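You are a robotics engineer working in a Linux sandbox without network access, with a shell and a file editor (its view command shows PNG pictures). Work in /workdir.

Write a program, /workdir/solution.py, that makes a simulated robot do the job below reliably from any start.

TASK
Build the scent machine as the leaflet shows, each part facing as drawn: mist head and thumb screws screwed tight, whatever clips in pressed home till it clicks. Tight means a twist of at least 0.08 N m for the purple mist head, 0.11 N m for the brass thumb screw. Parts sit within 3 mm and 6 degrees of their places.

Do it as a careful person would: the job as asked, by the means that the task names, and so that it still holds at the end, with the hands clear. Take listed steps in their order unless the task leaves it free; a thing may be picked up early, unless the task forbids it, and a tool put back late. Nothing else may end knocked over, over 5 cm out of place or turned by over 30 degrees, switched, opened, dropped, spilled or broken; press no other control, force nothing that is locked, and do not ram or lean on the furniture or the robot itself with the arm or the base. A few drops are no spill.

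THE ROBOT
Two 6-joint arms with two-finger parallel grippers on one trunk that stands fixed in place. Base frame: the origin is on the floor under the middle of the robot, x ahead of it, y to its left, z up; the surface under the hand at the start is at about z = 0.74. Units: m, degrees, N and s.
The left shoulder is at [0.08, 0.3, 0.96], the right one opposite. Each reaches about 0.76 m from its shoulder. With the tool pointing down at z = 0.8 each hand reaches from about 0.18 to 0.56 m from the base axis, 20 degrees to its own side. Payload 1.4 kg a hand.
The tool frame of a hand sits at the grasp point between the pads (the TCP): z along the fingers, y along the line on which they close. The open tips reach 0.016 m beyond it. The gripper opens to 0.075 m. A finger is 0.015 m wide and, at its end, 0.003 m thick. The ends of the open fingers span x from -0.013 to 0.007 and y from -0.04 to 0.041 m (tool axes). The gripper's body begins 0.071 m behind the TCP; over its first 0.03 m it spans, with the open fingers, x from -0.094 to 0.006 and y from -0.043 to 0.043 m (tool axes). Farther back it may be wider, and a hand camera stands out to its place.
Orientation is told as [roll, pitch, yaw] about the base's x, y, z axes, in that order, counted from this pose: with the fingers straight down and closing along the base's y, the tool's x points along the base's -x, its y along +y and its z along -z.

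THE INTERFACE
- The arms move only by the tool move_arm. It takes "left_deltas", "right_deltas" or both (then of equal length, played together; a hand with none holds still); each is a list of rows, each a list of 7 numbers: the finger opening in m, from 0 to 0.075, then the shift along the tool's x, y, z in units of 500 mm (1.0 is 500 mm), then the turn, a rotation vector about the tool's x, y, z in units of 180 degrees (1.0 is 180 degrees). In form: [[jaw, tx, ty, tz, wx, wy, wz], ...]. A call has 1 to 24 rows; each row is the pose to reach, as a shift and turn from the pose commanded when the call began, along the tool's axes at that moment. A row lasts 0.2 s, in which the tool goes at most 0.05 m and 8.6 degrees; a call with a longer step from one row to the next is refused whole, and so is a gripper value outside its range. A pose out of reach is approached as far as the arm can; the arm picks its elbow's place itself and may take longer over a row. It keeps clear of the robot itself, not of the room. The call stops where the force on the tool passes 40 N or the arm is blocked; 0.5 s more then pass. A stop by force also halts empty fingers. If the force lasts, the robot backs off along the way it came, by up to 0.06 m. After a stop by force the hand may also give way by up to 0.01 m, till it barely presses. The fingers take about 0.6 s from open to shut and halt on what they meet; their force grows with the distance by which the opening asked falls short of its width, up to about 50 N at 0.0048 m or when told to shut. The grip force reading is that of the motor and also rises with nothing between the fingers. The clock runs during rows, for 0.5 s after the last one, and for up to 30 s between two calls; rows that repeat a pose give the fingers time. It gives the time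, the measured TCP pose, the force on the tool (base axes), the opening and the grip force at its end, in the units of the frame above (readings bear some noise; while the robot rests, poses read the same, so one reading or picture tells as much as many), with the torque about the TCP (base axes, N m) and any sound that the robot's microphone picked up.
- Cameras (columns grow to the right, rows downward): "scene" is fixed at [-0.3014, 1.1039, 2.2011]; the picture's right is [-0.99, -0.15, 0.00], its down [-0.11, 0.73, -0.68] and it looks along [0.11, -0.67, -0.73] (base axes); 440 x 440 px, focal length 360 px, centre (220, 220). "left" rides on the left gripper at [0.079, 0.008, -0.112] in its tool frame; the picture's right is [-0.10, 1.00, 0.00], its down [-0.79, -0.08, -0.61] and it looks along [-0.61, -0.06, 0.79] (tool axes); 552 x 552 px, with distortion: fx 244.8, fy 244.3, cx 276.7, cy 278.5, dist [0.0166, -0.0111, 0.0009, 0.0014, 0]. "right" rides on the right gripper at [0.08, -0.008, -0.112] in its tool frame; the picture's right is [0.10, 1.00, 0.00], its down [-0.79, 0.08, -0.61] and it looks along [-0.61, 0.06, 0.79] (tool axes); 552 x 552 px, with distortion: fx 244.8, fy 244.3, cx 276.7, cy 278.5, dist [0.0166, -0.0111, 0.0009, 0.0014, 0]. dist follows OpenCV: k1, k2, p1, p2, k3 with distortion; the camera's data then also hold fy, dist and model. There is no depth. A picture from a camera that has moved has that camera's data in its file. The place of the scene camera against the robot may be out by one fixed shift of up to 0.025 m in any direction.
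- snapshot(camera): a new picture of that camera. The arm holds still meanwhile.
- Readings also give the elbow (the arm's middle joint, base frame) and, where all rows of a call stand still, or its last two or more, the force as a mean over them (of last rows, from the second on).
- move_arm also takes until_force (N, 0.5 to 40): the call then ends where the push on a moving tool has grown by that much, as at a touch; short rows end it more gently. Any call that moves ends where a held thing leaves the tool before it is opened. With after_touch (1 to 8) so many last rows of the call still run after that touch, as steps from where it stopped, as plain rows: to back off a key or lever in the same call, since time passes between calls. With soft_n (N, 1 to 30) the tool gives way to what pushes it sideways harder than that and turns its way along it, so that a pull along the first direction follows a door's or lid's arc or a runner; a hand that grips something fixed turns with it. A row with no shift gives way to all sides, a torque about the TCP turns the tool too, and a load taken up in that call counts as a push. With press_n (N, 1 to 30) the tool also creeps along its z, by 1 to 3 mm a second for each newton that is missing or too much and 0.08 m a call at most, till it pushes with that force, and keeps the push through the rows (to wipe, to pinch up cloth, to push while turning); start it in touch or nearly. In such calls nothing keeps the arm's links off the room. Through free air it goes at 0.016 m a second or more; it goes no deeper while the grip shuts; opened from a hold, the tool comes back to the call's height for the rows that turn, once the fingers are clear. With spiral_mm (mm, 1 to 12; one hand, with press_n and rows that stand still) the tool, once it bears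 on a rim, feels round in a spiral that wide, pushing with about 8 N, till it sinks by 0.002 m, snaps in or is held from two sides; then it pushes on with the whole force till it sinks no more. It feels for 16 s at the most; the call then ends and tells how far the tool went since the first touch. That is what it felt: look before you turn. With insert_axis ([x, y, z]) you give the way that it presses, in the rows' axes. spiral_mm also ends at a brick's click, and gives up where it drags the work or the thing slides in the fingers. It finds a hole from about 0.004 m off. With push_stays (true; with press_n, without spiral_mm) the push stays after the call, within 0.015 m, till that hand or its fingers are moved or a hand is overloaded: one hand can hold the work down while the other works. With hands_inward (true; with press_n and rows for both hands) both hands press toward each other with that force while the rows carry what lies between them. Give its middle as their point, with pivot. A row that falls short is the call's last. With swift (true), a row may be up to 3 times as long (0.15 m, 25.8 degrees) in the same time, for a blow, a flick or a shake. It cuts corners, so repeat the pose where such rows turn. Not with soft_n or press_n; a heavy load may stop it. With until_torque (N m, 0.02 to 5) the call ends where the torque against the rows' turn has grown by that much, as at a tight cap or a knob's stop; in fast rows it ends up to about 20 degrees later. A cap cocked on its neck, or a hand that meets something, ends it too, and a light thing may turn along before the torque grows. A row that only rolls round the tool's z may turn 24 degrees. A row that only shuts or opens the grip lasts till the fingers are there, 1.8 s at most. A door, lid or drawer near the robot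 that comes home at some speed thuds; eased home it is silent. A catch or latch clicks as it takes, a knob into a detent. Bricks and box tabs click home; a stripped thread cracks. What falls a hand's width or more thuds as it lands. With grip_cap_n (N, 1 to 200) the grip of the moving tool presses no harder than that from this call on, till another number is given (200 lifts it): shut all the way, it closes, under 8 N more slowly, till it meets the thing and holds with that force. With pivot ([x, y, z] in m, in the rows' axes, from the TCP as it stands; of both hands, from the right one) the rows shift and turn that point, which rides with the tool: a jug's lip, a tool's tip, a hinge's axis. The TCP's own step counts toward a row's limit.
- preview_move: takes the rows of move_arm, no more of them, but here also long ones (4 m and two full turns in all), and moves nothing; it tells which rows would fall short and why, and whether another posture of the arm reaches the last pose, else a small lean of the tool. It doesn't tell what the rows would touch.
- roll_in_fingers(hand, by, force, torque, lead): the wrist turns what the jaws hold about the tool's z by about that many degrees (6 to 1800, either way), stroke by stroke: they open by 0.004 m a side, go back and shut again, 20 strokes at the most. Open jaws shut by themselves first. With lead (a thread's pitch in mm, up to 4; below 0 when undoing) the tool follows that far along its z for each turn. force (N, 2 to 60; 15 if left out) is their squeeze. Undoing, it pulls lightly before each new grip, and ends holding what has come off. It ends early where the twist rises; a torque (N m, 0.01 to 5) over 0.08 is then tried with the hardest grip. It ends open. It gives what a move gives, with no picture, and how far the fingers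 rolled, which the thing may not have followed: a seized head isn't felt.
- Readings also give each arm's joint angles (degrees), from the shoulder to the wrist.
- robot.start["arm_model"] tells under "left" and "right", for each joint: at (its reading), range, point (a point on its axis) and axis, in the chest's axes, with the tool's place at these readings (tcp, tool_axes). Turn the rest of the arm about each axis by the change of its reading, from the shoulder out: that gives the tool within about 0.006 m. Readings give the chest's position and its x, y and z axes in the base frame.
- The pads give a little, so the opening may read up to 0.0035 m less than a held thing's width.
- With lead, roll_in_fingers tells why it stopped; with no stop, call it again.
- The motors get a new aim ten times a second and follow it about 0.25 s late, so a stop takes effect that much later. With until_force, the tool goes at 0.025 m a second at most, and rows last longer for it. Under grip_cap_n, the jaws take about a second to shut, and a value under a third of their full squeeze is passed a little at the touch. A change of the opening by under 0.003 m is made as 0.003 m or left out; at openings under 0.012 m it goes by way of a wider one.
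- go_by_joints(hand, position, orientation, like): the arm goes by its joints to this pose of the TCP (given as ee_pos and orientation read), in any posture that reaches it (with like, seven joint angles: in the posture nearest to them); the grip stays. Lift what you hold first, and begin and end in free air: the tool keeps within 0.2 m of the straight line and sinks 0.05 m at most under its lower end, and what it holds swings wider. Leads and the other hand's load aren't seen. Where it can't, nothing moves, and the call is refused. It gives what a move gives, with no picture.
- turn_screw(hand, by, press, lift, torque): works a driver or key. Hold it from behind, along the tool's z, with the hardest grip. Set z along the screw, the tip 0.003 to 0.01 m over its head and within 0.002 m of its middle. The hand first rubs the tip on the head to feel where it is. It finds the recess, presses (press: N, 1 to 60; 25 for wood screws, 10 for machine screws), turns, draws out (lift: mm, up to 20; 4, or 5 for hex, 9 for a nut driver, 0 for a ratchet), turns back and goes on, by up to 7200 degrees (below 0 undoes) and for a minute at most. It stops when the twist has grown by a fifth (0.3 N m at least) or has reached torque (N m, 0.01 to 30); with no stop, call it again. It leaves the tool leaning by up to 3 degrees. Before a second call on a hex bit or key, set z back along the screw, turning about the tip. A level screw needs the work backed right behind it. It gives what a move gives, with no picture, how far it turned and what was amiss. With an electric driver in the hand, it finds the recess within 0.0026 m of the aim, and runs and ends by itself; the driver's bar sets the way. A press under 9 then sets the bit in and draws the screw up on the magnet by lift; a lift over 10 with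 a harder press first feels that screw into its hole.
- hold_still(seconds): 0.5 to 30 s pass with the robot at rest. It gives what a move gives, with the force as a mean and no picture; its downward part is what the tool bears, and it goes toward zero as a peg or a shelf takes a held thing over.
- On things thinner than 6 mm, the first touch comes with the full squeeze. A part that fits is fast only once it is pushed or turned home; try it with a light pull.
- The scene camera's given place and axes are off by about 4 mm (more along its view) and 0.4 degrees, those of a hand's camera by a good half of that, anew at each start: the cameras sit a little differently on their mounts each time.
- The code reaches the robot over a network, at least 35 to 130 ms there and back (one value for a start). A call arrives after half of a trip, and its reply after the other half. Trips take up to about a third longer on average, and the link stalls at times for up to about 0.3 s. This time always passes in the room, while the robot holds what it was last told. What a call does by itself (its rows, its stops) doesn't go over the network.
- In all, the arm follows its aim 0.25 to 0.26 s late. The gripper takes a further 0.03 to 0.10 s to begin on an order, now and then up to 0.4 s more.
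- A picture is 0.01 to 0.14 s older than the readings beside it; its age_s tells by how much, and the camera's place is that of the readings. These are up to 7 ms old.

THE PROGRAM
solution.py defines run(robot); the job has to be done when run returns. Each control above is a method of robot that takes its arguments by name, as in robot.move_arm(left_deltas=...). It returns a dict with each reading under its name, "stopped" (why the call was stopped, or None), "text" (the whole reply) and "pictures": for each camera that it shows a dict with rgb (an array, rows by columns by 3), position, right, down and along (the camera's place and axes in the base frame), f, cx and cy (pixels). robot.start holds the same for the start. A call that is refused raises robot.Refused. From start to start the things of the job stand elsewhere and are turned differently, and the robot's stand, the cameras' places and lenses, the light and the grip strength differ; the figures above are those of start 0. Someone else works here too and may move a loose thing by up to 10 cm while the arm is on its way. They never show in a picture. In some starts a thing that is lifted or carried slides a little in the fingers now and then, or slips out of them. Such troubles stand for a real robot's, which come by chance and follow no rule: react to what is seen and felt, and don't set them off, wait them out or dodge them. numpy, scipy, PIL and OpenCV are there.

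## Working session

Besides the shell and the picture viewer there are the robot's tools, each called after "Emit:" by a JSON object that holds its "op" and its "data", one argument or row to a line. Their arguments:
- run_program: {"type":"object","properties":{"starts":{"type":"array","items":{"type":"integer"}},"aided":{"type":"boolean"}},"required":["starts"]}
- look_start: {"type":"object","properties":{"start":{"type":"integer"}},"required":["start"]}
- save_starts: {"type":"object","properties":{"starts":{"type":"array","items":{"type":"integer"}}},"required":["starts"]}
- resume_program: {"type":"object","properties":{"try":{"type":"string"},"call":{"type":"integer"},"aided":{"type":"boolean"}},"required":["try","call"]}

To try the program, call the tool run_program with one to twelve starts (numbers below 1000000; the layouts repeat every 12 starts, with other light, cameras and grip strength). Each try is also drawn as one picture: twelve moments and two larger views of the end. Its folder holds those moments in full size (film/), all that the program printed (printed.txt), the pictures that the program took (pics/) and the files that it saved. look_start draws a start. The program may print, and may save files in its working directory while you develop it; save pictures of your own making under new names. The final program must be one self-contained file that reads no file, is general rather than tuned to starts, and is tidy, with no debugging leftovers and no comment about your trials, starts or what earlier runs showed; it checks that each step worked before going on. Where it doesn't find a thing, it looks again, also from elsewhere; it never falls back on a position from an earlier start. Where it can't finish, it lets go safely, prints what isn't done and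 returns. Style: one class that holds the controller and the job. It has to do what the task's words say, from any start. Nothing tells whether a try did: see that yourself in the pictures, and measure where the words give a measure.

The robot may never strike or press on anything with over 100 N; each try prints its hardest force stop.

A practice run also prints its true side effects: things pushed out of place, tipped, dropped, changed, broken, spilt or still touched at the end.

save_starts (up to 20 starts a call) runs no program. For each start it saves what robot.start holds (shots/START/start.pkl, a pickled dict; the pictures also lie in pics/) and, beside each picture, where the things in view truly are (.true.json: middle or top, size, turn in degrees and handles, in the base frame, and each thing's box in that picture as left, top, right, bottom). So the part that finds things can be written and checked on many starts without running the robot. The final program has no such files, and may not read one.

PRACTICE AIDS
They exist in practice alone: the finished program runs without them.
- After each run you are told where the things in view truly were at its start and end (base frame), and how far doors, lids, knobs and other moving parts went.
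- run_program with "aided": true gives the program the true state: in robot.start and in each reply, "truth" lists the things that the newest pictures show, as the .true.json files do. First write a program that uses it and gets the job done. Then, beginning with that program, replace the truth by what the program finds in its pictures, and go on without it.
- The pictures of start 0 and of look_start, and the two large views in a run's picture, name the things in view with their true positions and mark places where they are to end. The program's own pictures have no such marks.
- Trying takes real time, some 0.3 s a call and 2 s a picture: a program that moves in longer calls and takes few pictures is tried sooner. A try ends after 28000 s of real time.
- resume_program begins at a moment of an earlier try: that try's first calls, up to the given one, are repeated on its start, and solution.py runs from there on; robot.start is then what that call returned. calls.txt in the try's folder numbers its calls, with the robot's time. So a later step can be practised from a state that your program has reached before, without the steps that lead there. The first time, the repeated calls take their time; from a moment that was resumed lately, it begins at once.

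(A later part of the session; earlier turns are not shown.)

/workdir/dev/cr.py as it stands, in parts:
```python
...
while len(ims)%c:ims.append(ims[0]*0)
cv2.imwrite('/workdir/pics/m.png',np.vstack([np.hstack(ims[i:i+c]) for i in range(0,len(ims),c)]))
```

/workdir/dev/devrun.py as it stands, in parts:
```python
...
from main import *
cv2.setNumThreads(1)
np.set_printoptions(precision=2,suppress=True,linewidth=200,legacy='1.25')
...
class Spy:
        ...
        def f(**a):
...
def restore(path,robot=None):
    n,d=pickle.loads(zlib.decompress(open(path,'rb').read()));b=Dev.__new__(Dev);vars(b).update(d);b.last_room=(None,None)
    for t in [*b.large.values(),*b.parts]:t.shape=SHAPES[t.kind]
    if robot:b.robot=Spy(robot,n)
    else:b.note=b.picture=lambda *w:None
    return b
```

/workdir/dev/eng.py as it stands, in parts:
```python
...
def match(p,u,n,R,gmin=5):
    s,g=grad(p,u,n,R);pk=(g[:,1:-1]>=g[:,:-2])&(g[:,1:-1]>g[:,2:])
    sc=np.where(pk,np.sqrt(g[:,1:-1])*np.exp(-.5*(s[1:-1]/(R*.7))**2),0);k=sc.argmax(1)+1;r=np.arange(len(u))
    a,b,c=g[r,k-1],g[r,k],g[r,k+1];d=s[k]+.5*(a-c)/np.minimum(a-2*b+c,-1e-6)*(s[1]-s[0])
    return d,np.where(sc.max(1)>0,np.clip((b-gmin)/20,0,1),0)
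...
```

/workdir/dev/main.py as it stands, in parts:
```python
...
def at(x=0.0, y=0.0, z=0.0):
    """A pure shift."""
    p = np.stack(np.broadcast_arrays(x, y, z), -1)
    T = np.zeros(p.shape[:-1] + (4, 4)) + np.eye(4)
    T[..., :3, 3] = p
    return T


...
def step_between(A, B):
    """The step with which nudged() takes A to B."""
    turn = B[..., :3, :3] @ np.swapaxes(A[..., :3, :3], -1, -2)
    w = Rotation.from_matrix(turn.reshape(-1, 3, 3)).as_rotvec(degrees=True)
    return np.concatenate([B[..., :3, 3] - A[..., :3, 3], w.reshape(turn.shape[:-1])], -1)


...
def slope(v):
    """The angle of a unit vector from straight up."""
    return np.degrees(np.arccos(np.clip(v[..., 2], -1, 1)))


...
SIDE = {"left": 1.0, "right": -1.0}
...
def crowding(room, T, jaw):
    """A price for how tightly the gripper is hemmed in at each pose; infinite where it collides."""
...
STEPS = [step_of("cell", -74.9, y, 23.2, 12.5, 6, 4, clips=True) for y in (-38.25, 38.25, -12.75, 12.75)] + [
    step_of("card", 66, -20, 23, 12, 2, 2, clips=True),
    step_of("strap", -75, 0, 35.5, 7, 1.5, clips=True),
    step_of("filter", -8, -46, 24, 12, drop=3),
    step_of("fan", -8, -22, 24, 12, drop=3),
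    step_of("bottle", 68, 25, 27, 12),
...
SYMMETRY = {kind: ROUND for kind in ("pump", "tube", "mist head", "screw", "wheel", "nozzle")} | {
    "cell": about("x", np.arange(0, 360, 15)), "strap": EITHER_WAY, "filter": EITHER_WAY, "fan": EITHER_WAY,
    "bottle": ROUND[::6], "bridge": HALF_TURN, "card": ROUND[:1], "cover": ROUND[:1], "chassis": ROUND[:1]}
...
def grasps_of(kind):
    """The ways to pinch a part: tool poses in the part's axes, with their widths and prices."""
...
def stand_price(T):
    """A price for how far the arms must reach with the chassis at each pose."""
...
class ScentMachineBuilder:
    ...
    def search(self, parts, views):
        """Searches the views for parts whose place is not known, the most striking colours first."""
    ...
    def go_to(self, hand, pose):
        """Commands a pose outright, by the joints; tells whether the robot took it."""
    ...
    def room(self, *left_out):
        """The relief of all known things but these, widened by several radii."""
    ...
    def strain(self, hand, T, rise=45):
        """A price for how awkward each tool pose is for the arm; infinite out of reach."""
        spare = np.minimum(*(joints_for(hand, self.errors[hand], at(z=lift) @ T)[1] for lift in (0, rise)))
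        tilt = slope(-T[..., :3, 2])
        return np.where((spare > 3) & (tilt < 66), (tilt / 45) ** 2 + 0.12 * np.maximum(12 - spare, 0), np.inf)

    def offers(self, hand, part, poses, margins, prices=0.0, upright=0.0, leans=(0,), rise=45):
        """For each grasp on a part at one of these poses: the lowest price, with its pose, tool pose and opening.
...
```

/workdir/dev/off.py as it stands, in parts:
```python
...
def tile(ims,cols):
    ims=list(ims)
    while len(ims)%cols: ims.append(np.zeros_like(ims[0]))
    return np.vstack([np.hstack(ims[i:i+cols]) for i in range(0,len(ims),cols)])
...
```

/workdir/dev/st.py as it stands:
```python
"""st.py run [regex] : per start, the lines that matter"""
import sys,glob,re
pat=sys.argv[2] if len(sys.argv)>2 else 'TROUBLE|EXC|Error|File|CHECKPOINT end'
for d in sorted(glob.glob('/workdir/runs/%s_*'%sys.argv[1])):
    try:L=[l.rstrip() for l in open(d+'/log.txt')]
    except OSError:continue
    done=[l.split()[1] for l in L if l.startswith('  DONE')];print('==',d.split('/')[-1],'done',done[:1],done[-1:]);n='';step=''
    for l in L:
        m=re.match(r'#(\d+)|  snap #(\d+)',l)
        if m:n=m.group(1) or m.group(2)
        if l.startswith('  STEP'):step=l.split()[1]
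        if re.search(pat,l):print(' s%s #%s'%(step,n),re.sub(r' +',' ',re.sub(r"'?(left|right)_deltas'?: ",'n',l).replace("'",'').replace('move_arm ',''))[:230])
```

Emit:
{"op": "run_program", "data": {
  "starts": [42,43,44,45,46,47],
  "aided": true
}}

```text
start 42: the program ran to its end; ended at 897 s after 494 calls; force stops 0; side effects: none; picture: runs/039_start42/film.png
truly, at the start (base frame, m): scent machine chassis middle [0.52, 0.075, 0.784], turned 175.0 degrees; black fan middle [0.413, -0.368, 0.76], turned 175.0 degrees; yellow air filter middle [0.453, -0.225, 0.768], turned -90.0 degrees; air pump middle [0.593, -0.132, 0.771], turned 96.0 degrees; square oil bottle middle [0.637, -0.323, 0.769], turned -56.0 degrees; white suction tube middle [0.562, -0.183, 0.769], turned 133.0 degrees; white cover middle [0.622, 0.385, 0.794], turned -90.0 degrees; blue cell middle [0.395, 0.401, 0.747], turned 104.0 degrees; blue cell middle [0.465, 0.413, 0.753], turned 43.0 degrees; blue cell middle [0.386, 0.533, 0.747], turned 24.0 degrees; red cell strap middle [0.488, 0.236, 0.745], turned 88.0 degrees; green circuit card middle [0.392, -0.082, 0.744], turned -141.0 degrees; orange air bridge middle [0.65, -0.261, 0.753], turned 173.0 degrees; purple mist head middle [0.514, -0.179, 0.761], turned -34.0 degrees; brass thumb screw middle [0.696, -0.083, 0.752], turned 30.0 degrees; brass thumb screw middle [0.399, -0.219, 0.752], turned -164.0 degrees
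truly, at the end (base frame, m): scent machine chassis middle [0.43, 0.08, 0.784], turned -89.0 degrees; black fan middle [0.413, -0.368, 0.76], turned 175.0 degrees; yellow air filter middle [0.453, -0.225, 0.768], turned -90.0 degrees; air pump middle [0.593, -0.132, 0.771], turned 96.0 degrees; square oil bottle middle [0.637, -0.323, 0.769], turned -56.0 degrees; white suction tube middle [0.562, -0.183, 0.769], turned 133.0 degrees; white cover middle [0.622, 0.385, 0.794], turned -90.0 degrees; blue cell middle [0.416, 0.155, 0.763], turned -89.0 degrees; blue cell middle [0.467, 0.156, 0.764], turned -89.0 degrees; blue cell middle [0.39, 0.154, 0.763], turned -88.0 degrees; blue cell middle [0.441, 0.155, 0.763], turned -90.0 degrees; red cell strap middle [0.428, 0.155, 0.776], turned 91.0 degrees; green circuit card middle [0.408, 0.014, 0.767], turned -89.0 degrees; purple mist head middle [0.514, -0.179, 0.761], turned -34.0 degrees; brass thumb screw middle [0.696, -0.083, 0.752], turned 30.0 degrees; brass thumb screw middle [0.399, -0.219, 0.752], turned -164.0 degrees

start 43: the program ran to its end; ended at 421 s after 238 calls; force stops 0; side effects: none; picture: runs/039_start43/film.png
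truly, at the start (base frame, m): scent machine chassis middle [0.536, -0.005, 0.784], turned -30.0 degrees; black fan middle [0.612, -0.446, 0.766], turned -31.0 degrees; yellow air filter middle [0.482, -0.342, 0.768], turned -88.0 degrees; air pump middle [0.692, -0.396, 0.771], turned -61.0 degrees; square oil bottle middle [0.622, -0.238, 0.769], turned -156.0 degrees; white suction tube middle [0.404, -0.195, 0.763], turned -110.0 degrees; white cover middle [0.622, 0.285, 0.794], turned -90.0 degrees; blue cell middle [0.47, 0.402, 0.758], turned 136.0 degrees; blue cell middle [0.438, 0.316, 0.755], turned 161.0 degrees; blue cell middle [0.448, 0.121, 0.747], turned 0.0 degrees; blue cell middle [0.528, 0.368, 0.756], turned -90.0 degrees; red cell strap middle [0.517, 0.23, 0.751], turned 0.0 degrees; green circuit card middle [0.534, -0.181, 0.744], turned 4.0 degrees; orange air bridge middle [0.557, -0.287, 0.753], turned 35.0 degrees; purple mist head middle [0.605, -0.348, 0.761], turned 152.0 degrees; brass thumb screw middle [0.704, -0.175, 0.752], turned 98.0 degrees
truly, at the end (base frame, m): scent machine chassis middle [0.436, -0.02, 0.784], turned -97.0 degrees; black fan middle [0.612, -0.446, 0.766], turned -31.0 degrees; air pump middle [0.692, -0.396, 0.771], turned -61.0 degrees; square oil bottle middle [0.622, -0.238, 0.769], turned -156.0 degrees; white suction tube middle [0.404, -0.195, 0.763], turned -110.0 degrees; white cover middle [0.622, 0.285, 0.794], turned -90.0 degrees; blue cell middle [0.437, 0.315, 0.755], turned 161.0 degrees; blue cell middle [0.528, 0.368, 0.756], turned -90.0 degrees; red cell strap middle [0.517, 0.23, 0.751], turned 0.0 degrees; green circuit card middle [0.534, -0.181, 0.744], turned 4.0 degrees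; orange air bridge middle [0.557, -0.287, 0.753], turned 35.0 degrees; purple mist head middle [0.605, -0.348, 0.761], turned 152.0 degrees; brass thumb screw middle [0.403, -0.322, 0.752], turned -86.0 degrees; black timer wheel middle [0.462, 0.239, 0.753], turned 9.0 degrees; machine parts board middle [0.553, 0.285, 0.745], turned -90.0 degrees; machine fittings board middle [0.582, -0.338, 0.763], turned -88.0 degrees
Starting over, since there is no way to take the cell.
Starting over, since there is no way to take the cell.
Starting over, since there is no way to take the cell.
Starting over, since there is no way to take the cell.
Starting over, since there is no way to take the cell.
Starting over, since there is no way to take the cell.
Starting over, since there is no way to take the cell.
Starting over, since there is no way to take the cell.

start 44: the program ran to its end; ended at 1374 s after 806 calls; force stops 1, the hardest at 40 N; side effects: sm circuit is still touched; picture: runs/039_start44/film.png
truly, at the start (base frame, m): scent machine chassis middle [0.506, 0.051, 0.784], turned -93.0 degrees; black fan middle [0.401, -0.284, 0.76], turned 106.0 degrees; air pump middle [0.53, -0.134, 0.765], turned -171.0 degrees; square oil bottle middle [0.61, -0.298, 0.769], turned 176.0 degrees; white cover middle [0.622, 0.349, 0.794], turned -89.0 degrees; blue cell middle [0.393, 0.465, 0.747], turned -81.0 degrees; blue cell middle [0.467, 0.429, 0.756], turned -89.0 degrees; blue cell middle [0.386, 0.295, 0.747], turned 133.0 degrees; blue cell middle [0.546, 0.496, 0.747], turned 0.0 degrees; red cell strap middle [0.518, 0.292, 0.751], turned 1.0 degrees; green circuit card middle [0.448, -0.121, 0.744], turned -113.0 degrees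; orange air bridge middle [0.617, -0.184, 0.753], turned -9.0 degrees; purple mist head middle [0.686, -0.133, 0.755], turned -12.0 degrees; brass thumb screw middle [0.663, -0.352, 0.758], turned 167.0 degrees; brass thumb screw middle [0.619, -0.364, 0.758], turned -34.0 degrees; silver nozzle middle [0.477, 0.377, 0.755], turned -105.0 degrees
truly, at the end (base frame, m): scent machine chassis middle [0.421, 0.044, 0.784], turned -90.0 degrees; black fan middle [0.401, -0.284, 0.76], turned 106.0 degrees; yellow air filter middle [0.471, -0.301, 0.768], turned -90.0 degrees; air pump middle [0.53, -0.134, 0.765], turned -171.0 degrees; square oil bottle middle [0.61, -0.3, 0.769], turned 176.0 degrees; white suction tube middle [0.462, -0.258, 0.769], turned 49.0 degrees; white cover middle [0.622, 0.349, 0.794], turned -89.0 degrees; blue cell middle [0.46, 0.119, 0.764], turned -92.0 degrees; red cell strap middle [0.518, 0.292, 0.751], turned 1.0 degrees; green circuit card middle [0.549, -0.247, 0.77], turned -16.0 degrees; orange air bridge middle [0.615, -0.186, 0.753], turned -9.0 degrees; purple mist head middle [0.686, -0.133, 0.755], turned -12.0 degrees; brass thumb screw middle [0.664, -0.353, 0.758], turned 168.0 degrees; silver nozzle middle [0.477, 0.377, 0.755], turned -105.0 degrees; black timer wheel middle [0.433, 0.37, 0.753], turned 172.0 degrees; machine fittings board middle [0.571, -0.299, 0.763], turned -89.0 degrees
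Starting over, since the cell did not click.
Starting over, since the fingers shut to 0 mm on the cell.
Starting over, since the cell does not sit in its place.
Starting over, since the fingers shut to 0 mm on the cell.
Starting over, since the cell did not click.
Starting over, since the cell is not where it was.
Starting over, since the left hand did not get through its move (stopped in row 22 (left hand): the force on the tool passed its limit at 40 N (the readings are from after the stop); the commanded pose is now the measured one).
Starting over, since the cell did not click.
Starting over, since the cell did not click.
Starting over, since the fingers shut to 0 mm on the card.
Starting over, since the card is not where it was.
Starting over, since the fingers shut to 16 mm on the card.
Starting over, since the card has to be taken in another way.
Starting over, since the right hand did not get through its move (stopped in row 3 (right hand): the held thing left the tool; the commanded pose is now the measured one).
Starting over, since the card has to be taken in another way.
Starting over, since the card cannot be handed over as it is held.
Starting over, since the card has to be taken in another way.

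start 45: the program ran to its end; ended at 1086 s after 594 calls; force stops 0; side effects: none; picture: runs/039_start45/film.png
truly, at the start (base frame, m): scent machine chassis middle [0.532, -0.069, 0.784], turned 109.0 degrees; black fan middle [0.639, -0.338, 0.766], turned -105.0 degrees; yellow air filter middle [0.453, -0.375, 0.768], turned -90.0 degrees; air pump middle [0.709, -0.322, 0.765], turned -132.0 degrees; square oil bottle middle [0.499, -0.34, 0.769], turned -159.0 degrees; white suction tube middle [0.501, -0.288, 0.769], turned -125.0 degrees; white cover middle [0.622, 0.235, 0.794], turned -90.0 degrees; blue cell middle [0.396, 0.297, 0.753], turned -176.0 degrees; blue cell middle [0.471, 0.349, 0.758], turned -90.0 degrees; blue cell middle [0.456, 0.251, 0.753], turned -18.0 degrees; blue cell middle [0.489, 0.074, 0.747], turned -179.0 degrees; red cell strap middle [0.519, 0.199, 0.751], turned 166.0 degrees; green circuit card middle [0.703, -0.407, 0.746], turned 90.0 degrees; orange air bridge middle [0.578, -0.381, 0.753], turned -35.0 degrees; purple mist head middle [0.61, -0.466, 0.761], turned -133.0 degrees; brass thumb screw middle [0.398, -0.253, 0.752], turned 115.0 degrees
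truly, at the end (base frame, m): scent machine chassis middle [0.439, -0.063, 0.784], turned -91.0 degrees; black fan middle [0.639, -0.338, 0.766], turned -105.0 degrees; air pump middle [0.709, -0.322, 0.765], turned -132.0 degrees; square oil bottle middle [0.499, -0.34, 0.769], turned -159.0 degrees; white cover middle [0.622, 0.235, 0.794], turned -90.0 degrees; blue cell middle [0.428, 0.012, 0.763], turned -90.0 degrees; blue cell middle [0.402, 0.012, 0.763], turned -91.0 degrees; blue cell middle [0.479, 0.011, 0.763], turned -90.0 degrees; blue cell middle [0.454, 0.012, 0.763], turned -91.0 degrees; red cell strap middle [0.519, 0.199, 0.751], turned 166.0 degrees; green circuit card middle [0.703, -0.407, 0.746], turned 90.0 degrees; orange air bridge middle [0.578, -0.381, 0.753], turned -35.0 degrees; purple mist head middle [0.61, -0.466, 0.761], turned -133.0 degrees; silver nozzle middle [0.465, 0.198, 0.755], turned 116.0 degrees; black timer wheel middle [0.394, 0.209, 0.747], turned 151.0 degrees; machine fittings board middle [0.553, -0.375, 0.763], turned -90.0 degrees
Starting over, since the cell has to be taken in another way.
Starting over, since the cell did not click.
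Starting over, since the cell does not sit in its place.
Starting over, since there is no way to take the card.
Starting over, since there is no way to take the card.
Starting over, since there is no way to take the card.
Starting over, since there is no way to take the card.
Starting over, since there is no way to take the card.
Starting over, since there is no way to take the card.
Starting over, since there is no way to take the card.
Starting over, since there is no way to take the card.

start 46: the program ran to its end; ended at 718 s after 410 calls; force stops 0; side effects: none; picture: runs/039_start46/film.png
truly, at the start (base frame, m): scent machine chassis middle [0.566, -0.055, 0.784], turned -6.0 degrees; black fan middle [0.451, -0.322, 0.766], turned 74.0 degrees; yellow air filter middle [0.403, -0.375, 0.768], turned -90.0 degrees; air pump middle [0.443, -0.374, 0.771], turned 125.0 degrees; square oil bottle middle [0.538, -0.33, 0.769], turned -90.0 degrees; white suction tube middle [0.649, -0.228, 0.763], turned 72.0 degrees; white cover middle [0.572, 0.235, 0.794], turned -90.0 degrees; blue cell middle [0.343, 0.294, 0.752], turned 147.0 degrees; blue cell middle [0.422, 0.252, 0.753], turned -147.0 degrees; blue cell middle [0.429, 0.378, 0.747], turned 1.0 degrees; blue cell middle [0.478, 0.318, 0.756], turned -90.0 degrees; red cell strap middle [0.467, 0.18, 0.751], turned 0.0 degrees; green circuit card middle [0.345, -0.269, 0.745], turned 75.0 degrees; orange air bridge middle [0.56, -0.433, 0.753], turned 177.0 degrees; purple mist head middle [0.625, -0.474, 0.761], turned 51.0 degrees; brass thumb screw middle [0.624, -0.339, 0.758], turned 33.0 degrees
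truly, at the end (base frame, m): scent machine chassis middle [0.396, -0.029, 0.794], turned -93.0 degrees; black fan middle [0.451, -0.322, 0.766], turned 74.0 degrees; yellow air filter middle [0.403, -0.375, 0.768], turned -90.0 degrees; air pump middle [0.443, -0.374, 0.771], turned 125.0 degrees; square oil bottle middle [0.538, -0.33, 0.769], turned -90.0 degrees; white suction tube middle [0.649, -0.228, 0.763], turned 72.0 degrees; white cover middle [0.572, 0.235, 0.794], turned -90.0 degrees; blue cell middle [0.438, 0.045, 0.782], turned -94.0 degrees; blue cell middle [0.43, -0.196, 0.747], turned -89.0 degrees; blue cell middle [0.429, 0.378, 0.747], turned 1.0 degrees; blue cell middle [0.362, 0.049, 0.779], turned -94.0 degrees; red cell strap middle [0.467, 0.18, 0.751], turned 0.0 degrees; green circuit card middle [0.345, -0.269, 0.745], turned 75.0 degrees; orange air bridge middle [0.56, -0.433, 0.753], turned 177.0 degrees; purple mist head middle [0.625, -0.474, 0.761], turned 51.0 degrees; brass thumb screw middle [0.624, -0.339, 0.758], turned 33.0 degrees
Starting over, since the machine is not where it was.
Starting over, since there is no way to take the cell.
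Starting over, since the machine is not where it was.
Starting over, since the right hand did not get through its move (None).
Starting over, since the machine is not where it was.
Starting over, since the machine is not where it was.
Starting over, since the machine is not where it was.
Starting over, since the machine is not where it was.
Starting over, since the machine is not where it was.
Starting over, since the machine is not where it was.

start 47: the program ran to its end; ended at 721 s after 400 calls; force stops 0; side effects: none; picture: runs/039_start47/film.png
truly, at the start (base frame, m): scent machine chassis middle [0.587, 0.073, 0.784], turned -116.0 degrees; black fan middle [0.572, -0.387, 0.746], turned 6.0 degrees; yellow air filter middle [0.453, -0.225, 0.768], turned -90.0 degrees; air pump middle [0.597, -0.138, 0.771], turned -80.0 degrees; square oil bottle middle [0.657, -0.304, 0.769], turned 72.0 degrees; white suction tube middle [0.415, -0.221, 0.773], turned 169.0 degrees; white cover middle [0.622, 0.385, 0.794], turned -90.0 degrees; blue cell middle [0.521, 0.528, 0.747], turned 10.0 degrees; blue cell middle [0.452, 0.288, 0.753], turned -99.0 degrees; blue cell middle [0.565, 0.235, 0.747], turned 177.0 degrees; blue cell middle [0.419, 0.553, 0.747], turned -140.0 degrees; red cell strap middle [0.517, 0.33, 0.751], turned 0.0 degrees; green circuit card middle [0.551, -0.119, 0.75], turned -41.0 degrees; orange air bridge middle [0.509, -0.166, 0.753], turned -104.0 degrees; purple mist head middle [0.479, -0.303, 0.761], turned 25.0 degrees; brass thumb screw middle [0.462, -0.371, 0.752], turned 155.0 degrees
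truly, at the end (base frame, m): scent machine chassis middle [0.413, 0.019, 0.79], turned -81.0 degrees; black fan middle [0.572, -0.387, 0.746], turned 6.0 degrees; yellow air filter middle [0.453, -0.225, 0.768], turned -90.0 degrees; air pump middle [0.597, -0.138, 0.771], turned -80.0 degrees; square oil bottle middle [0.657, -0.304, 0.769], turned 72.0 degrees; white suction tube middle [0.415, -0.221, 0.773], turned 169.0 degrees; white cover middle [0.623, 0.385, 0.794], turned -90.0 degrees; blue cell middle [0.521, 0.528, 0.747], turned 10.0 degrees; blue cell middle [0.565, 0.235, 0.747], turned 177.0 degrees; red cell strap middle [0.519, 0.33, 0.751], turned 0.0 degrees; green circuit card middle [0.551, -0.119, 0.75], turned -41.0 degrees; orange air bridge middle [0.509, -0.166, 0.753], turned -104.0 degrees; purple mist head middle [0.478, -0.303, 0.761], turned 26.0 degrees; brass thumb screw middle [0.462, -0.371, 0.752], turned 155.0 degrees; brass thumb screw middle [0.415, -0.306, 0.762], turned 71.0 degrees; silver nozzle middle [0.469, 0.393, 0.755], turned 95.0 degrees
Starting over, since the machine is not where it was.
Starting over, since the machine is not where it was.
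Starting over, since there is no way to take the cell.
Starting over, since there is no way to take the cell.
Starting over, since there is no way to take the cell.
Starting over, since there is no way to take the cell.
Starting over, since there is no way to take the cell.
Starting over, since there is no way to take the cell.
Starting over, since there is no way to take the cell.
Starting over, since there is no way to take the cell.
```

```bash
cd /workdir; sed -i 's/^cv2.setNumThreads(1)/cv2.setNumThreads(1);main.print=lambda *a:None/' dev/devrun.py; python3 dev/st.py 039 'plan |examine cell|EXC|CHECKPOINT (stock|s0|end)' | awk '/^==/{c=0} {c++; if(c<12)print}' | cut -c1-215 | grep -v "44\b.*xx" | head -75
```

```text
== 039_start42 done ['0'] ['5']
 s #94  CHECKPOINT stock call 94 clock 180 real 243 cpu 61
 s #111  plan 40.71 left 80 [430. 70. 0. 0. 0. -90.]
 s #131  plan 40.61 left 157 [430. 70. 0. 0. 0. -90.]
 s #148  CHECKPOINT s0 call 148 clock 303 real 331 cpu 81
 s0 #152  examine cell [(1.28, 0.89, ([ 0.49, -0.65, -0.79, -0.08, 1.67, 0.46])), (1.38, 0.88, ([ 0.54, -0.64, -0.93, -0.66, 0.88, 0.43]))]
 s0 #152  plan cell 1.69 left left 14.50 [ -4.3 0. -10.24] tilts 14.11 21.09 [1.7, 101.0, inf, inf]
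 s1 #202  examine cell [(1.36, 0.96, ([2.89, 0.15, 0.19, 0.07, 0.27, 0.36])), (1.38, 0.95, ([ 2.71, 0.06, 0.54, -4.23, -111.09, -0.01]))]
 s1 #202  plan cell 1.49 left left 14.50 [ 1.5 0. 11. ] tilts 6.19 15.00 [1.5, 100.4, inf, inf]
 s2 #298  examine cell [(1.35, 0.95, ([ 1.19, -0.38, -1.53, -0.73, 0.39, 0.04])), (1.44, 0.94, ([ 1.37, -0.28, -1.81, -3.8 , 14.62, 0.03]))]
 s2 #298  plan cell 5.75 left left 14.50 [ 12.5 0. -13. ] tilts 0.58 0.00 [5.8, 104.5, inf, inf]
== 039_start43 done ['0'] ['0']
 s #96  CHECKPOINT stock call 96 clock 184 real 244 cpu 60
 s #109  plan 21.56 left 541 [430. -30. 0. 0. 0. -90.]
 s #129  CHECKPOINT s0 call 129 clock 266 real 301 cpu 73
 s0 #133  examine cell [(1.27, 0.87, ([-0.18, 0.15, -0. , -0.52, 0.07, 0.67])), (1.37, 0.87, ([-0.35, 0.29, 0.14, 0.23, 0.24, 1.07]))]
 s0 #133  plan cell 3.97 left left 14.50 [ 1.5 0. 13. ] tilts 1.59 15.00 [4.0, 101.3, inf, inf]
 s1 #182  examine cell [(1.27, 0.88, ([-0.31, -0.22, 0.33, -0.02, 0.73, -0.38])), (1.37, 0.87, ([-0.43, -0.15, 0.52, 0.01, -0.24, -0.34]))]
 s1 #182  plan cell inf left left 14.50 [-12.5 0. -2. ] tilts 179.82 180.00 [inf, inf, inf, inf]
 s1 #190  examine cell [(1.15, 0.8, ([-0.23, 0.47, -0.27, 1.11, -0.12, 1.28])), (1.25, 0.79, ([-0.22, 0.51, -0.24, 0.92, -0.06, 1.27]))]
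 s1 #190  plan cell inf left left 14.50 [-12.5 0. -2. ] tilts 179.25 180.00 [inf, inf, inf, inf]
 s1 #198  examine cell [(1.28, 0.88, ([ 0.28, -0.29, -0. , -0.85, 0.09, -0.9 ])), (1.37, 0.87, ([ 0.24, -0.28, 0.04, -0.85, 0.01, -0.91]))]
== 039_start44 done ['0'] ['3']
 s #99  CHECKPOINT stock call 99 clock 190 real 236 cpu 62
 s #167  plan 28.98 left 5 [420. 50. 0. 0. 0. -90.]
 s #188  CHECKPOINT s0 call 188 clock 370 real 341 cpu 82
 s0 #192  examine cell [(1.24, 0.89, ([-1.06, 1.16, 1.29, 0.37, -2.19, 0.55])), (1.35, 0.89, ([-1.36, 1.08, 1.82, 0.31, -0.18, 0.62]))]
 s0 #192  plan cell 0.84 left left 14.50 [-1.5 0. 11. ] tilts 0.27 15.00 [0.8, 100.4, inf, inf]
 s0 #250  examine cell [(1.19, 0.86, ([ 0.42, 2.67, 3.45, -6.05, -3.47, -0.15])), (1.19, 0.85, ([ 0. , 2.81, 4.25, -5.24, -10.96, 1.22]))]
 s0 #250  plan cell 1.00 left left 14.50 [ -1.5 0. -11. ] tilts 13.19 15.00 [1.0, 100.3, 4.5, 100.9]
 s0 #271  examine cell [(0.43, 0.38, ([ 1.78, -1.67, 0.82, 5.3 , -0.29, 1.5 ])), (1.27, 0.81, ([ 14. , 0.85, -1.98, 79.8 , -161.22, -0.18]))]
 s0 #271  plan cell 3.96 left left 14.50 [ -1.5 0. -13. ] tilts 15.06 0.00 [4.0, 104.0, 6.3, 103.7]
 s0 #314  examine cell [(1.22, 0.89, ([ 0.53, 2.1 , 2.03, 1.45, -1.22, 1.01])), (1.3, 0.84, ([ -0.04, 2.84, 2.84, -9.98, 177.89, -23.15]))]
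== 039_start45 done ['0'] ['3']
 s #93  CHECKPOINT stock call 93 clock 181 real 250 cpu 64
 s #146  plan 18.91 right 299 [420. -70. 0. 0. 0. -90.]
 s #167  CHECKPOINT s0 call 167 clock 359 real 357 cpu 84
 s0 #172  examine cell [(1.33, 0.92, ([ 0.16, -0.22, -0.14, 0.39, -0.47, 0.45])), (1.42, 0.91, ([ 0.23, -0.23, -0.25, 0.39, 0.27, 0.47]))]
 s0 #172  plan cell 1.20 left left 14.50 [ -1.5 0. -13. ] tilts 0.11 0.00 [1.2, 100.4, inf, inf]
 s1 #213  examine cell [(1.31, 0.9, ([ 0.41, 2.41, 0.15, -0.17, -0.67, -0.19])), (1.31, 0.9, ([ 0.3 , 2.46, 0.34, 53.48, -17.75, 0.22]))]
 s1 #213  plan cell 2.95 left left 14.50 [ -7.8 0. -10.51] tilts 30.69 33.23 [2.9, 100.5, inf, inf]
 s2 #292  examine cell [(1.26, 0.88, ([ 0.45, -0.16, -0.47, 0.06, -0.37, 0.02])), (1.27, 0.87, ([ 0.44, -0.2 , -0.5 , 149.53, 10.11, 37.58]))]
 s2 #292  plan cell 100.11 left None 14.50 [-0.36 0. -7.15] tilts 4.13 165.00 [inf, 100.1, inf, inf]
 s2 #316  examine cell [(1.3, 0.91, ([-0.57, -0.02, 0.72, 1.91, -1.32, 0.92])), (1.32, 0.92, ([ -0.68, 0. , 0.95, -153.22, -11.23, -37.55]))]
== 039_start46 done ['0'] ['0']
 s #93  CHECKPOINT stock call 93 clock 181 real 244 cpu 61
 s #106  plan 9.85 right 3 [390. -30. 0. 0. 0. -90.]
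 s #132  CHECKPOINT s0 call 132 clock 274 real 309 cpu 75
 s0 #137  examine cell [(1.2, 0.83, ([ 0.33, -1.73, -0.38, 0.14, 0.42, 0.21])), (1.3, 0.83, ([ 0.36, -1.77, -0.43, 0.1 , -0.35, 0.17]))]
 s0 #137  plan cell inf left left 14.50 [-12.5 0. -2. ] tilts 179.95 180.00 [inf, inf, inf, inf]
 s0 #145  examine cell [(1.18, 0.8, ([-0.79, 2.44, 1.36, -0.02, 0.4 , 0.05])), (1.27, 0.79, ([-1.04, 2.51, 1.79, 0.01, -0.03, 0.06]))]
 s0 #145  plan cell 2.19 left left 14.50 [ -1.5 0. -13. ] tilts 14.98 0.00 [2.2, 102.2, inf, inf]
 s1 #189  examine cell [(1.18, 0.85, ([-0.06, 0.06, -0.13, -1.33, -1.04, 0.1 ])), (1.28, 0.84, ([-0.11, 0.08, -0.02, -0.37, -0.44, 0.11]))]
 s1 #189  plan cell 10.45 left right 14.50 [ 18.81 0. -12.17] tilts 14.80 165.00 [inf, 101.3, inf, inf, 10.5]
 s1 #270  examine cell [(1.21, 0.86, ([-0.3 , 0.78, -0.09, -0.41, 1.17, -0.13])), (1.24, 0.86, ([ -0.34, 0.76, -0.04, 106.52, -69. , 25.2 ]))]
== 039_start47 done ['0'] ['0']
 s #93  CHECKPOINT stock call 93 clock 178 real 234 cpu 63
 s #150  plan 26.56 left 946 [420. 40. 0. 0. 0. -90.]
 s #207  CHECKPOINT s0 call 207 clock 410 real 377 cpu 99
 s0 #212  examine cell [(1.31, 0.92, ([ 0.36, -0.45, -0.62, 0.01, -1.91, 0.06])), (1.4, 0.92, ([ 0.26, -0.5 , -0.47, 0.21, -0.28, -0.02]))]
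 s0 #212  plan cell 0.84 left left 14.50 [-1.5 0. 11. ] tilts 0.27 15.00 [0.8, 100.4, inf, inf]
 s0 #276  examine cell [(1.31, 0.9, ([-0.65, 0.87, 0.02, 0.05, 0.36, -0.22])), (1.41, 0.9, ([-0.69, 0.89, 0.06, -0.09, 0.14, -0.18]))]
 s0 #276  plan cell 10.16 left right 14.50 [20.8 0. 8.78] tilts 29.17 30.00 [inf, 100.5, inf, inf, 10.2]
 s1 #342  examine cell [(1.26, 0.86, ([-0.24, -1.29, -1.23, 0.62, 0.09, -0.06])), (1.34, 0.86, ([-0.24, -1.32, -1.41, 0.15, 0.09, -0.07]))]
 s1 #342  plan cell inf left left 14.50 [-12.5 0. -2. ] tilts 179.71 180.00 [inf, inf, inf, inf]
 s1 #350  examine cell [(1.31, 0.9, ([-1.4 , -1.06, 0.05, 0.5 , -0.24, -0.65])), (1.4, 0.9, ([-1.46, -1.09, 0.22, 0.01, -0.27, -0.63]))]
```

```bash
cd /workdir/dev && cat > why.py <<'E'
"""why.py run_start step: why are offers infinite"""
from devrun import *
import glob
for a in sys.argv[1:]:
    r,k=a.split(':');b=restore(glob.glob('/workdir/runs/%s*/ck_s%s.pkl'%(r,k))[0]);step=STEPS[int(k)]
    print(a,step.kind,'chassis',step_between(np.eye(4),b.chassis.T)[[0,1,5]],'%.1f'%stand_price(b.chassis.T))
    L=[p for p in (*b.parts,b.cover) if p.kind==step.kind and p.place is None and p.T is not None];G=grasps_of(step.kind);S=SYMMETRY[step.kind]
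    goals=at(z=step.drop)@b.chassis.T@step.place@S
    def rep(name,part,poses,margins,**kw):
        T=(poses[:,None]@G.poses).reshape(-1,4,4);o=[]
        ok=slope(-T[:,:3,2])<66;w=np.tile(G.widths,len(poses))[ok];T=T[ok]
        c=np.isfinite(crowding(b.room(part),T,np.minimum(w+2*margins[-1][0],75)))
        for h in SIDE:
            s=np.isfinite(b.strain(h,T,kw.get('rise',45)));f=b.offers(h,part,poses,margins,**kw).cost
            o.append('%s reach %d both %d grasps %d min %.1f'%(h[0],s.sum(),(s&c).sum(),np.isfinite(f).sum(),f.min()))
        print('  ',name,poses[0][:3,3].round(),'free %d/%d'%(c.sum(),len(c)),' | '.join(o))
    rep('there',L[0],goals,[(4,0),(2,.5)],rise=step.rim+38)
    for p in L:rep('here',p,p.T@S,[(8,0),(4,.8)])
E
python3 why.py 039_start43:1 039_start45:2 039_start46:0 039_start46:1 039_start47:1 039_start45:4 039_start44:4
```

```text
039_start43:1 cell chassis [434.26 -20.57 -97.38] 10.3
   there [482.  49.  27.] free 48/3312 l reach 1380 both 36 grasps 26 min 0.3 | r reach 574 both 12 grasps 10 min 0.2
   here [437. 316.  15.] free 104/3216 l reach 1048 both 42 grasps 30 min 0.0 | r reach 152 both 0 grasps 0 min inf
   here [446. 123.   7.] free 84/3312 l reach 952 both 26 grasps 24 min 0.0 | r reach 556 both 2 grasps 2 min 1.3
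   here [528. 368.  16.] free 0/3312 l reach 1598 both 0 grasps 0 min inf | r reach 0 both 0 grasps 0 min inf
039_start45:2 cell chassis [429.91 -67.29 -90.76] 10.6
   there [418.   8.  27.] free 128/3312 l reach 1022 both 48 grasps 28 min 0.5 | r reach 900 both 46 grasps 34 min 0.5
   here [387. 293.  13.] free 340/3312 l reach 942 both 158 grasps 60 min 0.0 | r reach 130 both 2 grasps 2 min 2.4
   here [480.  70.   7.] free 70/3216 l reach 760 both 10 grasps 10 min 1.3 | r reach 520 both 0 grasps 0 min inf
039_start46:0 cell chassis [400.06 -20.16 -90.1 ] 5.1
   there [362.  55.  27.] free 66/3312 l reach 1068 both 28 grasps 22 min 0.0 | r reach 822 both 14 grasps 12 min 0.0
   here [489. 319.  17.] free 0/3312 l reach 1782 both 0 grasps 0 min inf | r reach 0 both 0 grasps 0 min inf
   here [353. 294.  12.] free 370/3312 l reach 1158 both 160 grasps 62 min 0.0 | r reach 484 both 44 grasps 32 min 0.8
   here [432. 252.  13.] free 66/3312 l reach 1024 both 16 grasps 16 min 0.1 | r reach 232 both 0 grasps 0 min inf
   here [440. 381.   9.] free 0/3312 l reach 998 both 0 grasps 2 min 0.6 | r reach 0 both 0 grasps 0 min inf
039_start46:1 cell chassis [394.56 -21.57 -89.14] 4.5
   there [432.  54.  27.] free 48/3312 l reach 1064 both 8 grasps 6 min 0.5 | r reach 738 both 20 grasps 12 min 0.1
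   here [353. 294.  12.] free 370/3312 l reach 1158 both 160 grasps 62 min 0.0 | r reach 484 both 44 grasps 32 min 0.8
   here [432. 252.  13.] free 66/3312 l reach 1024 both 16 grasps 16 min 0.1 | r reach 232 both 0 grasps 0 min inf
   here [440. 381.   9.] free 0/3312 l reach 998 both 0 grasps 2 min 0.6 | r reach 0 both 0 grasps 0 min inf
039_start47:1 cell chassis [406.6   18.4  -81.42] 8.3
   there [433.  98.  27.] free 46/3312 l reach 1274 both 8 grasps 8 min 0.5 | r reach 638 both 12 grasps 10 min 0.2
   here [437. 193.   5.] free 36/3312 l reach 1002 both 12 grasps 12 min 0.0 | r reach 462 both 0 grasps 0 min inf
   here [519. 528.   8.] free 8/3312 l reach 668 both 0 grasps 0 min inf | r reach 0 both 0 grasps 0 min inf
   here [562. 234.   7.] free 10/3312 l reach 688 both 0 grasps 0 min inf | r reach 78 both 0 grasps 0 min inf
039_start45:4 card chassis [430.68 -64.96 -91.42] 10.6
   there [ 409. -130.   25.] free 15/265 l reach 38 both 0 grasps 0 min inf | r reach 110 both 7 grasps 7 min 0.5
   here [ 695. -411.    9.] free 26/192 l reach 0 both 0 grasps 0 min inf | r reach 18 both 0 grasps 0 min inf
039_start44:4 card chassis [416.79  50.89 -89.17] 13.5
   there [398. -15.  25.] free 15/265 l reach 70 both 6 grasps 6 min 0.5 | r reach 77 both 7 grasps 7 min 0.5
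   here [ 446. -113.    8.] free 0/216 l reach 36 both 0 grasps 0 min inf | r reach 78 both 0 grasps 0 min inf
```

```bash
cd /workdir && cat > dev/lg.py <<'E'
"""lg.py run lo hi [regex to skip] : log lines of calls lo..hi, plain moves left out; tiles the crops of that span"""
import sys,glob,re,cv2,numpy as np
d=sorted(glob.glob('/workdir/runs/%s*'%sys.argv[1]))[-1];lo,hi=int(sys.argv[2]),int(sys.argv[3]);n=0
skip=sys.argv[4] if len(sys.argv)>4 else '^$'
for l in open(d+'/log.txt'):
    l=l.rstrip();m=re.match(r'#(\d+)|  snap #(\d+)',l)
    if m:n=int(m.group(1) or m.group(2))
    if not lo<=n<=hi or l.startswith('  snap') or re.search(skip,l):continue
    if re.match(r"#\d+ t\d+ (move_arm . \{'\w+': \d+\}|go_to.*|go_by_joints . \{\}) F\[[^]]*\] w[-\d.]+ g[-\d]+ *$",l):continue
    l=re.sub(r"'?(left|right)_deltas'?: ",'n',l).replace("'",'').replace('move_arm ','').replace('stopped in row','row').replace('it sank and bears again, or is held from two sides','SANK')
    l=re.sub(r'(\d\.\d)\d+(?=[ \]])',r'\1',l) if '[' in l and not l.startswith('#') and not re.match(r'  (held|before|is_in|register|examine)',l) else l
    print(('' if l.startswith('#') else '%d'%n)+re.sub(r' +',' ',l)[:200])
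F=[f for f in sorted(glob.glob(d+'/c/*.png')) if lo<=int(f.split('/')[-1][:4])<=hi][:18]
if F:
    ims=[cv2.imread(f) for f in F];c=min(len(ims),6)
    while len(ims)%c:ims.append(ims[0]*0)
    cv2.imwrite('/workdir/pics/m.png',np.vstack([np.hstack(ims[i:i+c]) for i in range(0,len(ims),c)]))
E
python3 dev/lg.py 039_start46 189 268 'anchor|settled'
```

```text
189 examine cell [(1.18, 0.85, ([-0.06, 0.06, -0.13, -1.33, -1.04, 0.1 ])), (1.28, 0.84, ([-0.11, 0.08, -0.02, -0.37, -0.44, 0.11]))]
189 plan cell 10.4 left right 14.5 [ 18.8 0. -12.1] tilts 14.8 165.0 [inf, 101.3, inf, inf, 10.5]
191 before cell 1.10 0.81 [-0.36 -0.12 0.32 -0.18 0.06 0.06]
#196 t372 l {n2, grip_cap_n: 45} F[-0.3, -0.1, 0.5] w13.1 g46
198 held cell 0.87 0.63 [-1. -0.22 -0.02 0.19 0.93 0.7 ] slid 0.88
198 handover 4.3 [400. -50. 150.] [ 0.3 -0.9 -0.2] [ 0.1 0.8 -0.5] 14.50
202 held cell 0.85 0.64 [-1.3 0.11 0.45 -0.09 0.82 -0.28] slid 0.88
204 before cell 1.23 0.86 [-0.52 6.2 0.47 0.36 -0.69 2.31]
#210 t395 r {n2, grip_cap_n: 45} F[0.5, -0.7, 0.4] w13.3 g36
215 held cell 0.94 0.86 [-1.37 0.3 0.28 -0.09 -0.46 0.44] slid 0.93
218 register 5 0.22 1024.09 [-0.93 5.27 -9.06 2.6 3.46 1.65]
218 register 6 0.23 1023.29 [-0.95 5.28 -9.11 2.62 3.49 1.68]
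218 register 12 0.22 1053.42 [ 2.06 -16.46 10.91 3. -0.75 0.07]
218 TROUBLE the machine is not where it was
#223 t421 r {n6, press_n: 4} F[0.0, -0.6, 0.5] w13.3 g36
#224 t423 r {n6, press_n: 4} F[-1.5, 0.1, 4.7] w13.3 g37
231 large chassis (0.4034651034727052, ([10.15, -3.47, 9.25, 4.38, -0.51, -2.8]))
265 large chassis [402.9 -69.9 ] [0.2 0.2 0.2 0.2] 0.00
265 large chassis [402.9 -69.9 ] [0.2 0.2 0.3 0.2] 0.00
265 large chassis [408.2 43.7] [0.1 0.1 0.1 0.2] 0.00
265 large chassis [408.2 43.7] [0.2 0.1 0.2 0.2] 0.00
```

View /workdir/pics/m.png

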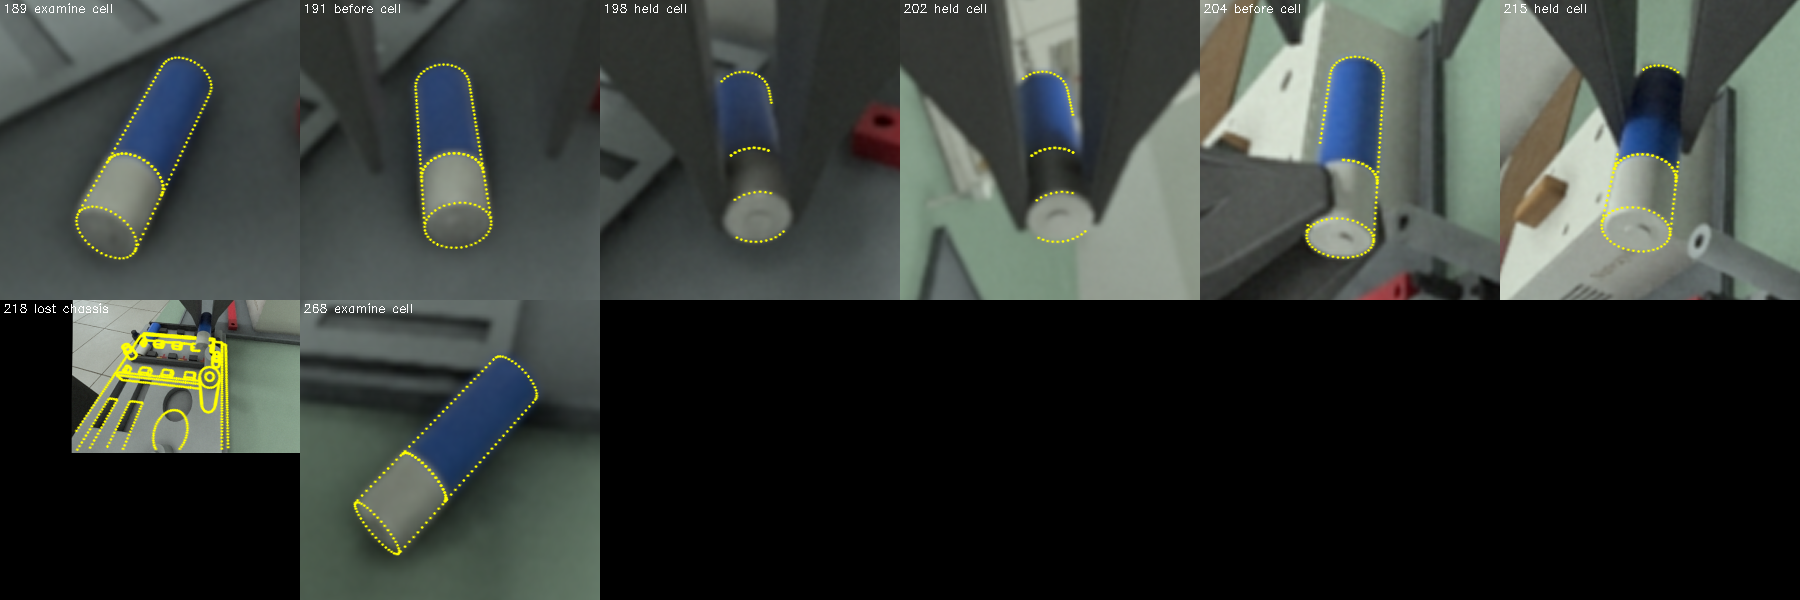

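```bash
cd /workdir && python3 dev/lg.py 039_start46 104 186 'anchor|settled|held|examine' | grep -v "^1[3-4][0-9] plan" | cut -c1-170
```

```text
106 vote 0.41605046
106 spot nozzle [500. -24. 23.] 5 (([497.55, -21.2 , 24.5 ]), 0.24, 0.49)
106 vote 0.34817255
106 spot nozzle [500. -44. 23.] 5 (([501.14, -46.86, 25.7]), 0.14, 0.47)
106 vote 0.34351885
106 spot nozzle [492. -68. 23.] 5 (([496.75, -72.81, 27.9]), 0.19, 0.52)
106 vote 0.31902355
106 spot nozzle [588. -96. 23.] 5 (([591.49, -81.33, 23.0]), 0.16, 0.32)
106 vote 0.29800454
106 spot nozzle [692. -28. 7.] 1 (([662.68, -33.38, 25.2]), 0.37, 0.32)
106 vote 0.281742
106 spot nozzle [496. 0. 23.] 5 (([496.11, -8.03, 25.0]), 0.24, 0.34)
106 stand 103.49 4.34
106 plan 9.8 right 3 [390. -30. 0. 0. 0. -90.]
108 before chassis 1.18 0.78 [0.1 2.21 1.99 0.63 0.03 0.02]
#112 t244 r {n2, grip_cap_n: 45} F[7.2, 2.9, -0.8] w11.5 g45
#119 t258 r {n6, press_n: 4} F[0.0, 0.8, -2.9] w11.5 g46
#120 t260 r {n6, press_n: 4} F[0.6, -0.2, -2.7] w11.5 g45
124 register 6 0.33 1730.33 [-0.07 -3.8 6.71 1.18 0.43 -0.43]
124 register 6 0.34 1730.06 [-0.29 -3.42 7.57 1.44 0.56 -0.37]
124 register 12 0.34 1734.86 [-0.44 -3.43 8.4 1.4 0.52 -0.43]
124 TROUBLE the machine is not where it was
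132 large chassis (0.7816146040903273, ([-0.37, -1.69, 10.51, 4.85, 0.15, 0.1]))
132 stand 5.08 4.34
132 CHECKPOINT s0 call 132 clock 274 real 309 cpu 75
132 STEP 0 cell
137 TROUBLE there is no way to take the cell
147 before cell 1.19 0.85 [ 0.9 -1.09 -0.23 0.34 0.28 -0.12]
#152 t308 l {n2, grip_cap_n: 45} F[-1.4, 0.2, -0.2] w13.3 g36
156 register 5 0.77 1106.42 [-1.5 -2.67 12.01 4.45 0.11 0.1 ]
158 register 1 0.77 1098.06 [-0.69 1.64 -0.48 0.29 0.17 0.04]
163 register 1 0.77 1067.62 [-0.08 -0.86 0.9 -0.03 0.04 -0.1 ]
164 TRUE(ch) cell [-75. -38. 56.] yaw 1 tilt 13.0
#165 t322 l {n6, press_n: 4} F[0.3, -0.6, 2.0] w13.3 g36
#166 t324 l {n6, press_n: 4} F[-0.8, -0.6, 2.8] w13.3 g36
166 lift [-0.3 0.4 1.7]
171 register 3 0.22 1534.64 [ 1.67 1.64 1.29 0.84 -1.7 0.66]
171 register 6 0.64 1504.07 [ 0.01 0.33 11.91 4.35 0.29 1.13]
173 register 3 0.23 1724.99 [-1.54 0.22 3.89 -0.57 -2.03 0.14]
173 register 6 0.60 1720.03 [-0.78 -0.93 11.75 4.3 -0.06 0. ]
173 is_in cell 1.17 0.82 [ 0.42 0.45 5.46 1.79 -0.07 -0.11]
173 TRUE(ch) cell [-75.6 -38.6 45. ] yaw 0 tilt 16.0
#175 t344 l {n2, grip_cap_n: 15} F[-0.6, 0.3, 0.8] w0.0 g0
176 register 4 0.83 1527.01 [-0.61 1.24 11.69 4.5 0.24 -0.08]
178 register 1.00 0.83 1518.59 [-1.85 -0.17 -0.38 0.26 0.14 -0.12]
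#182 t350 l {n6, press_n: 4} F[-0.6, -1.5, 1.7] w0.0 g0
182 touched [-0.3 0.6 -1.3 0. -0.0 0.1]
#183 t352 l {n8, press_n: 16} F[-0.5, -0.2, 11.4] w0.0 g0 heard: snap
183 pressed [ -1.2 1.7 -15.8 0.1 -0.1 -0.2 ]
185 DONE 0 cell
185 CHECKPOINT s1 call 185 clock 354 real 354 cpu 82
185 STEP 1 cell
```

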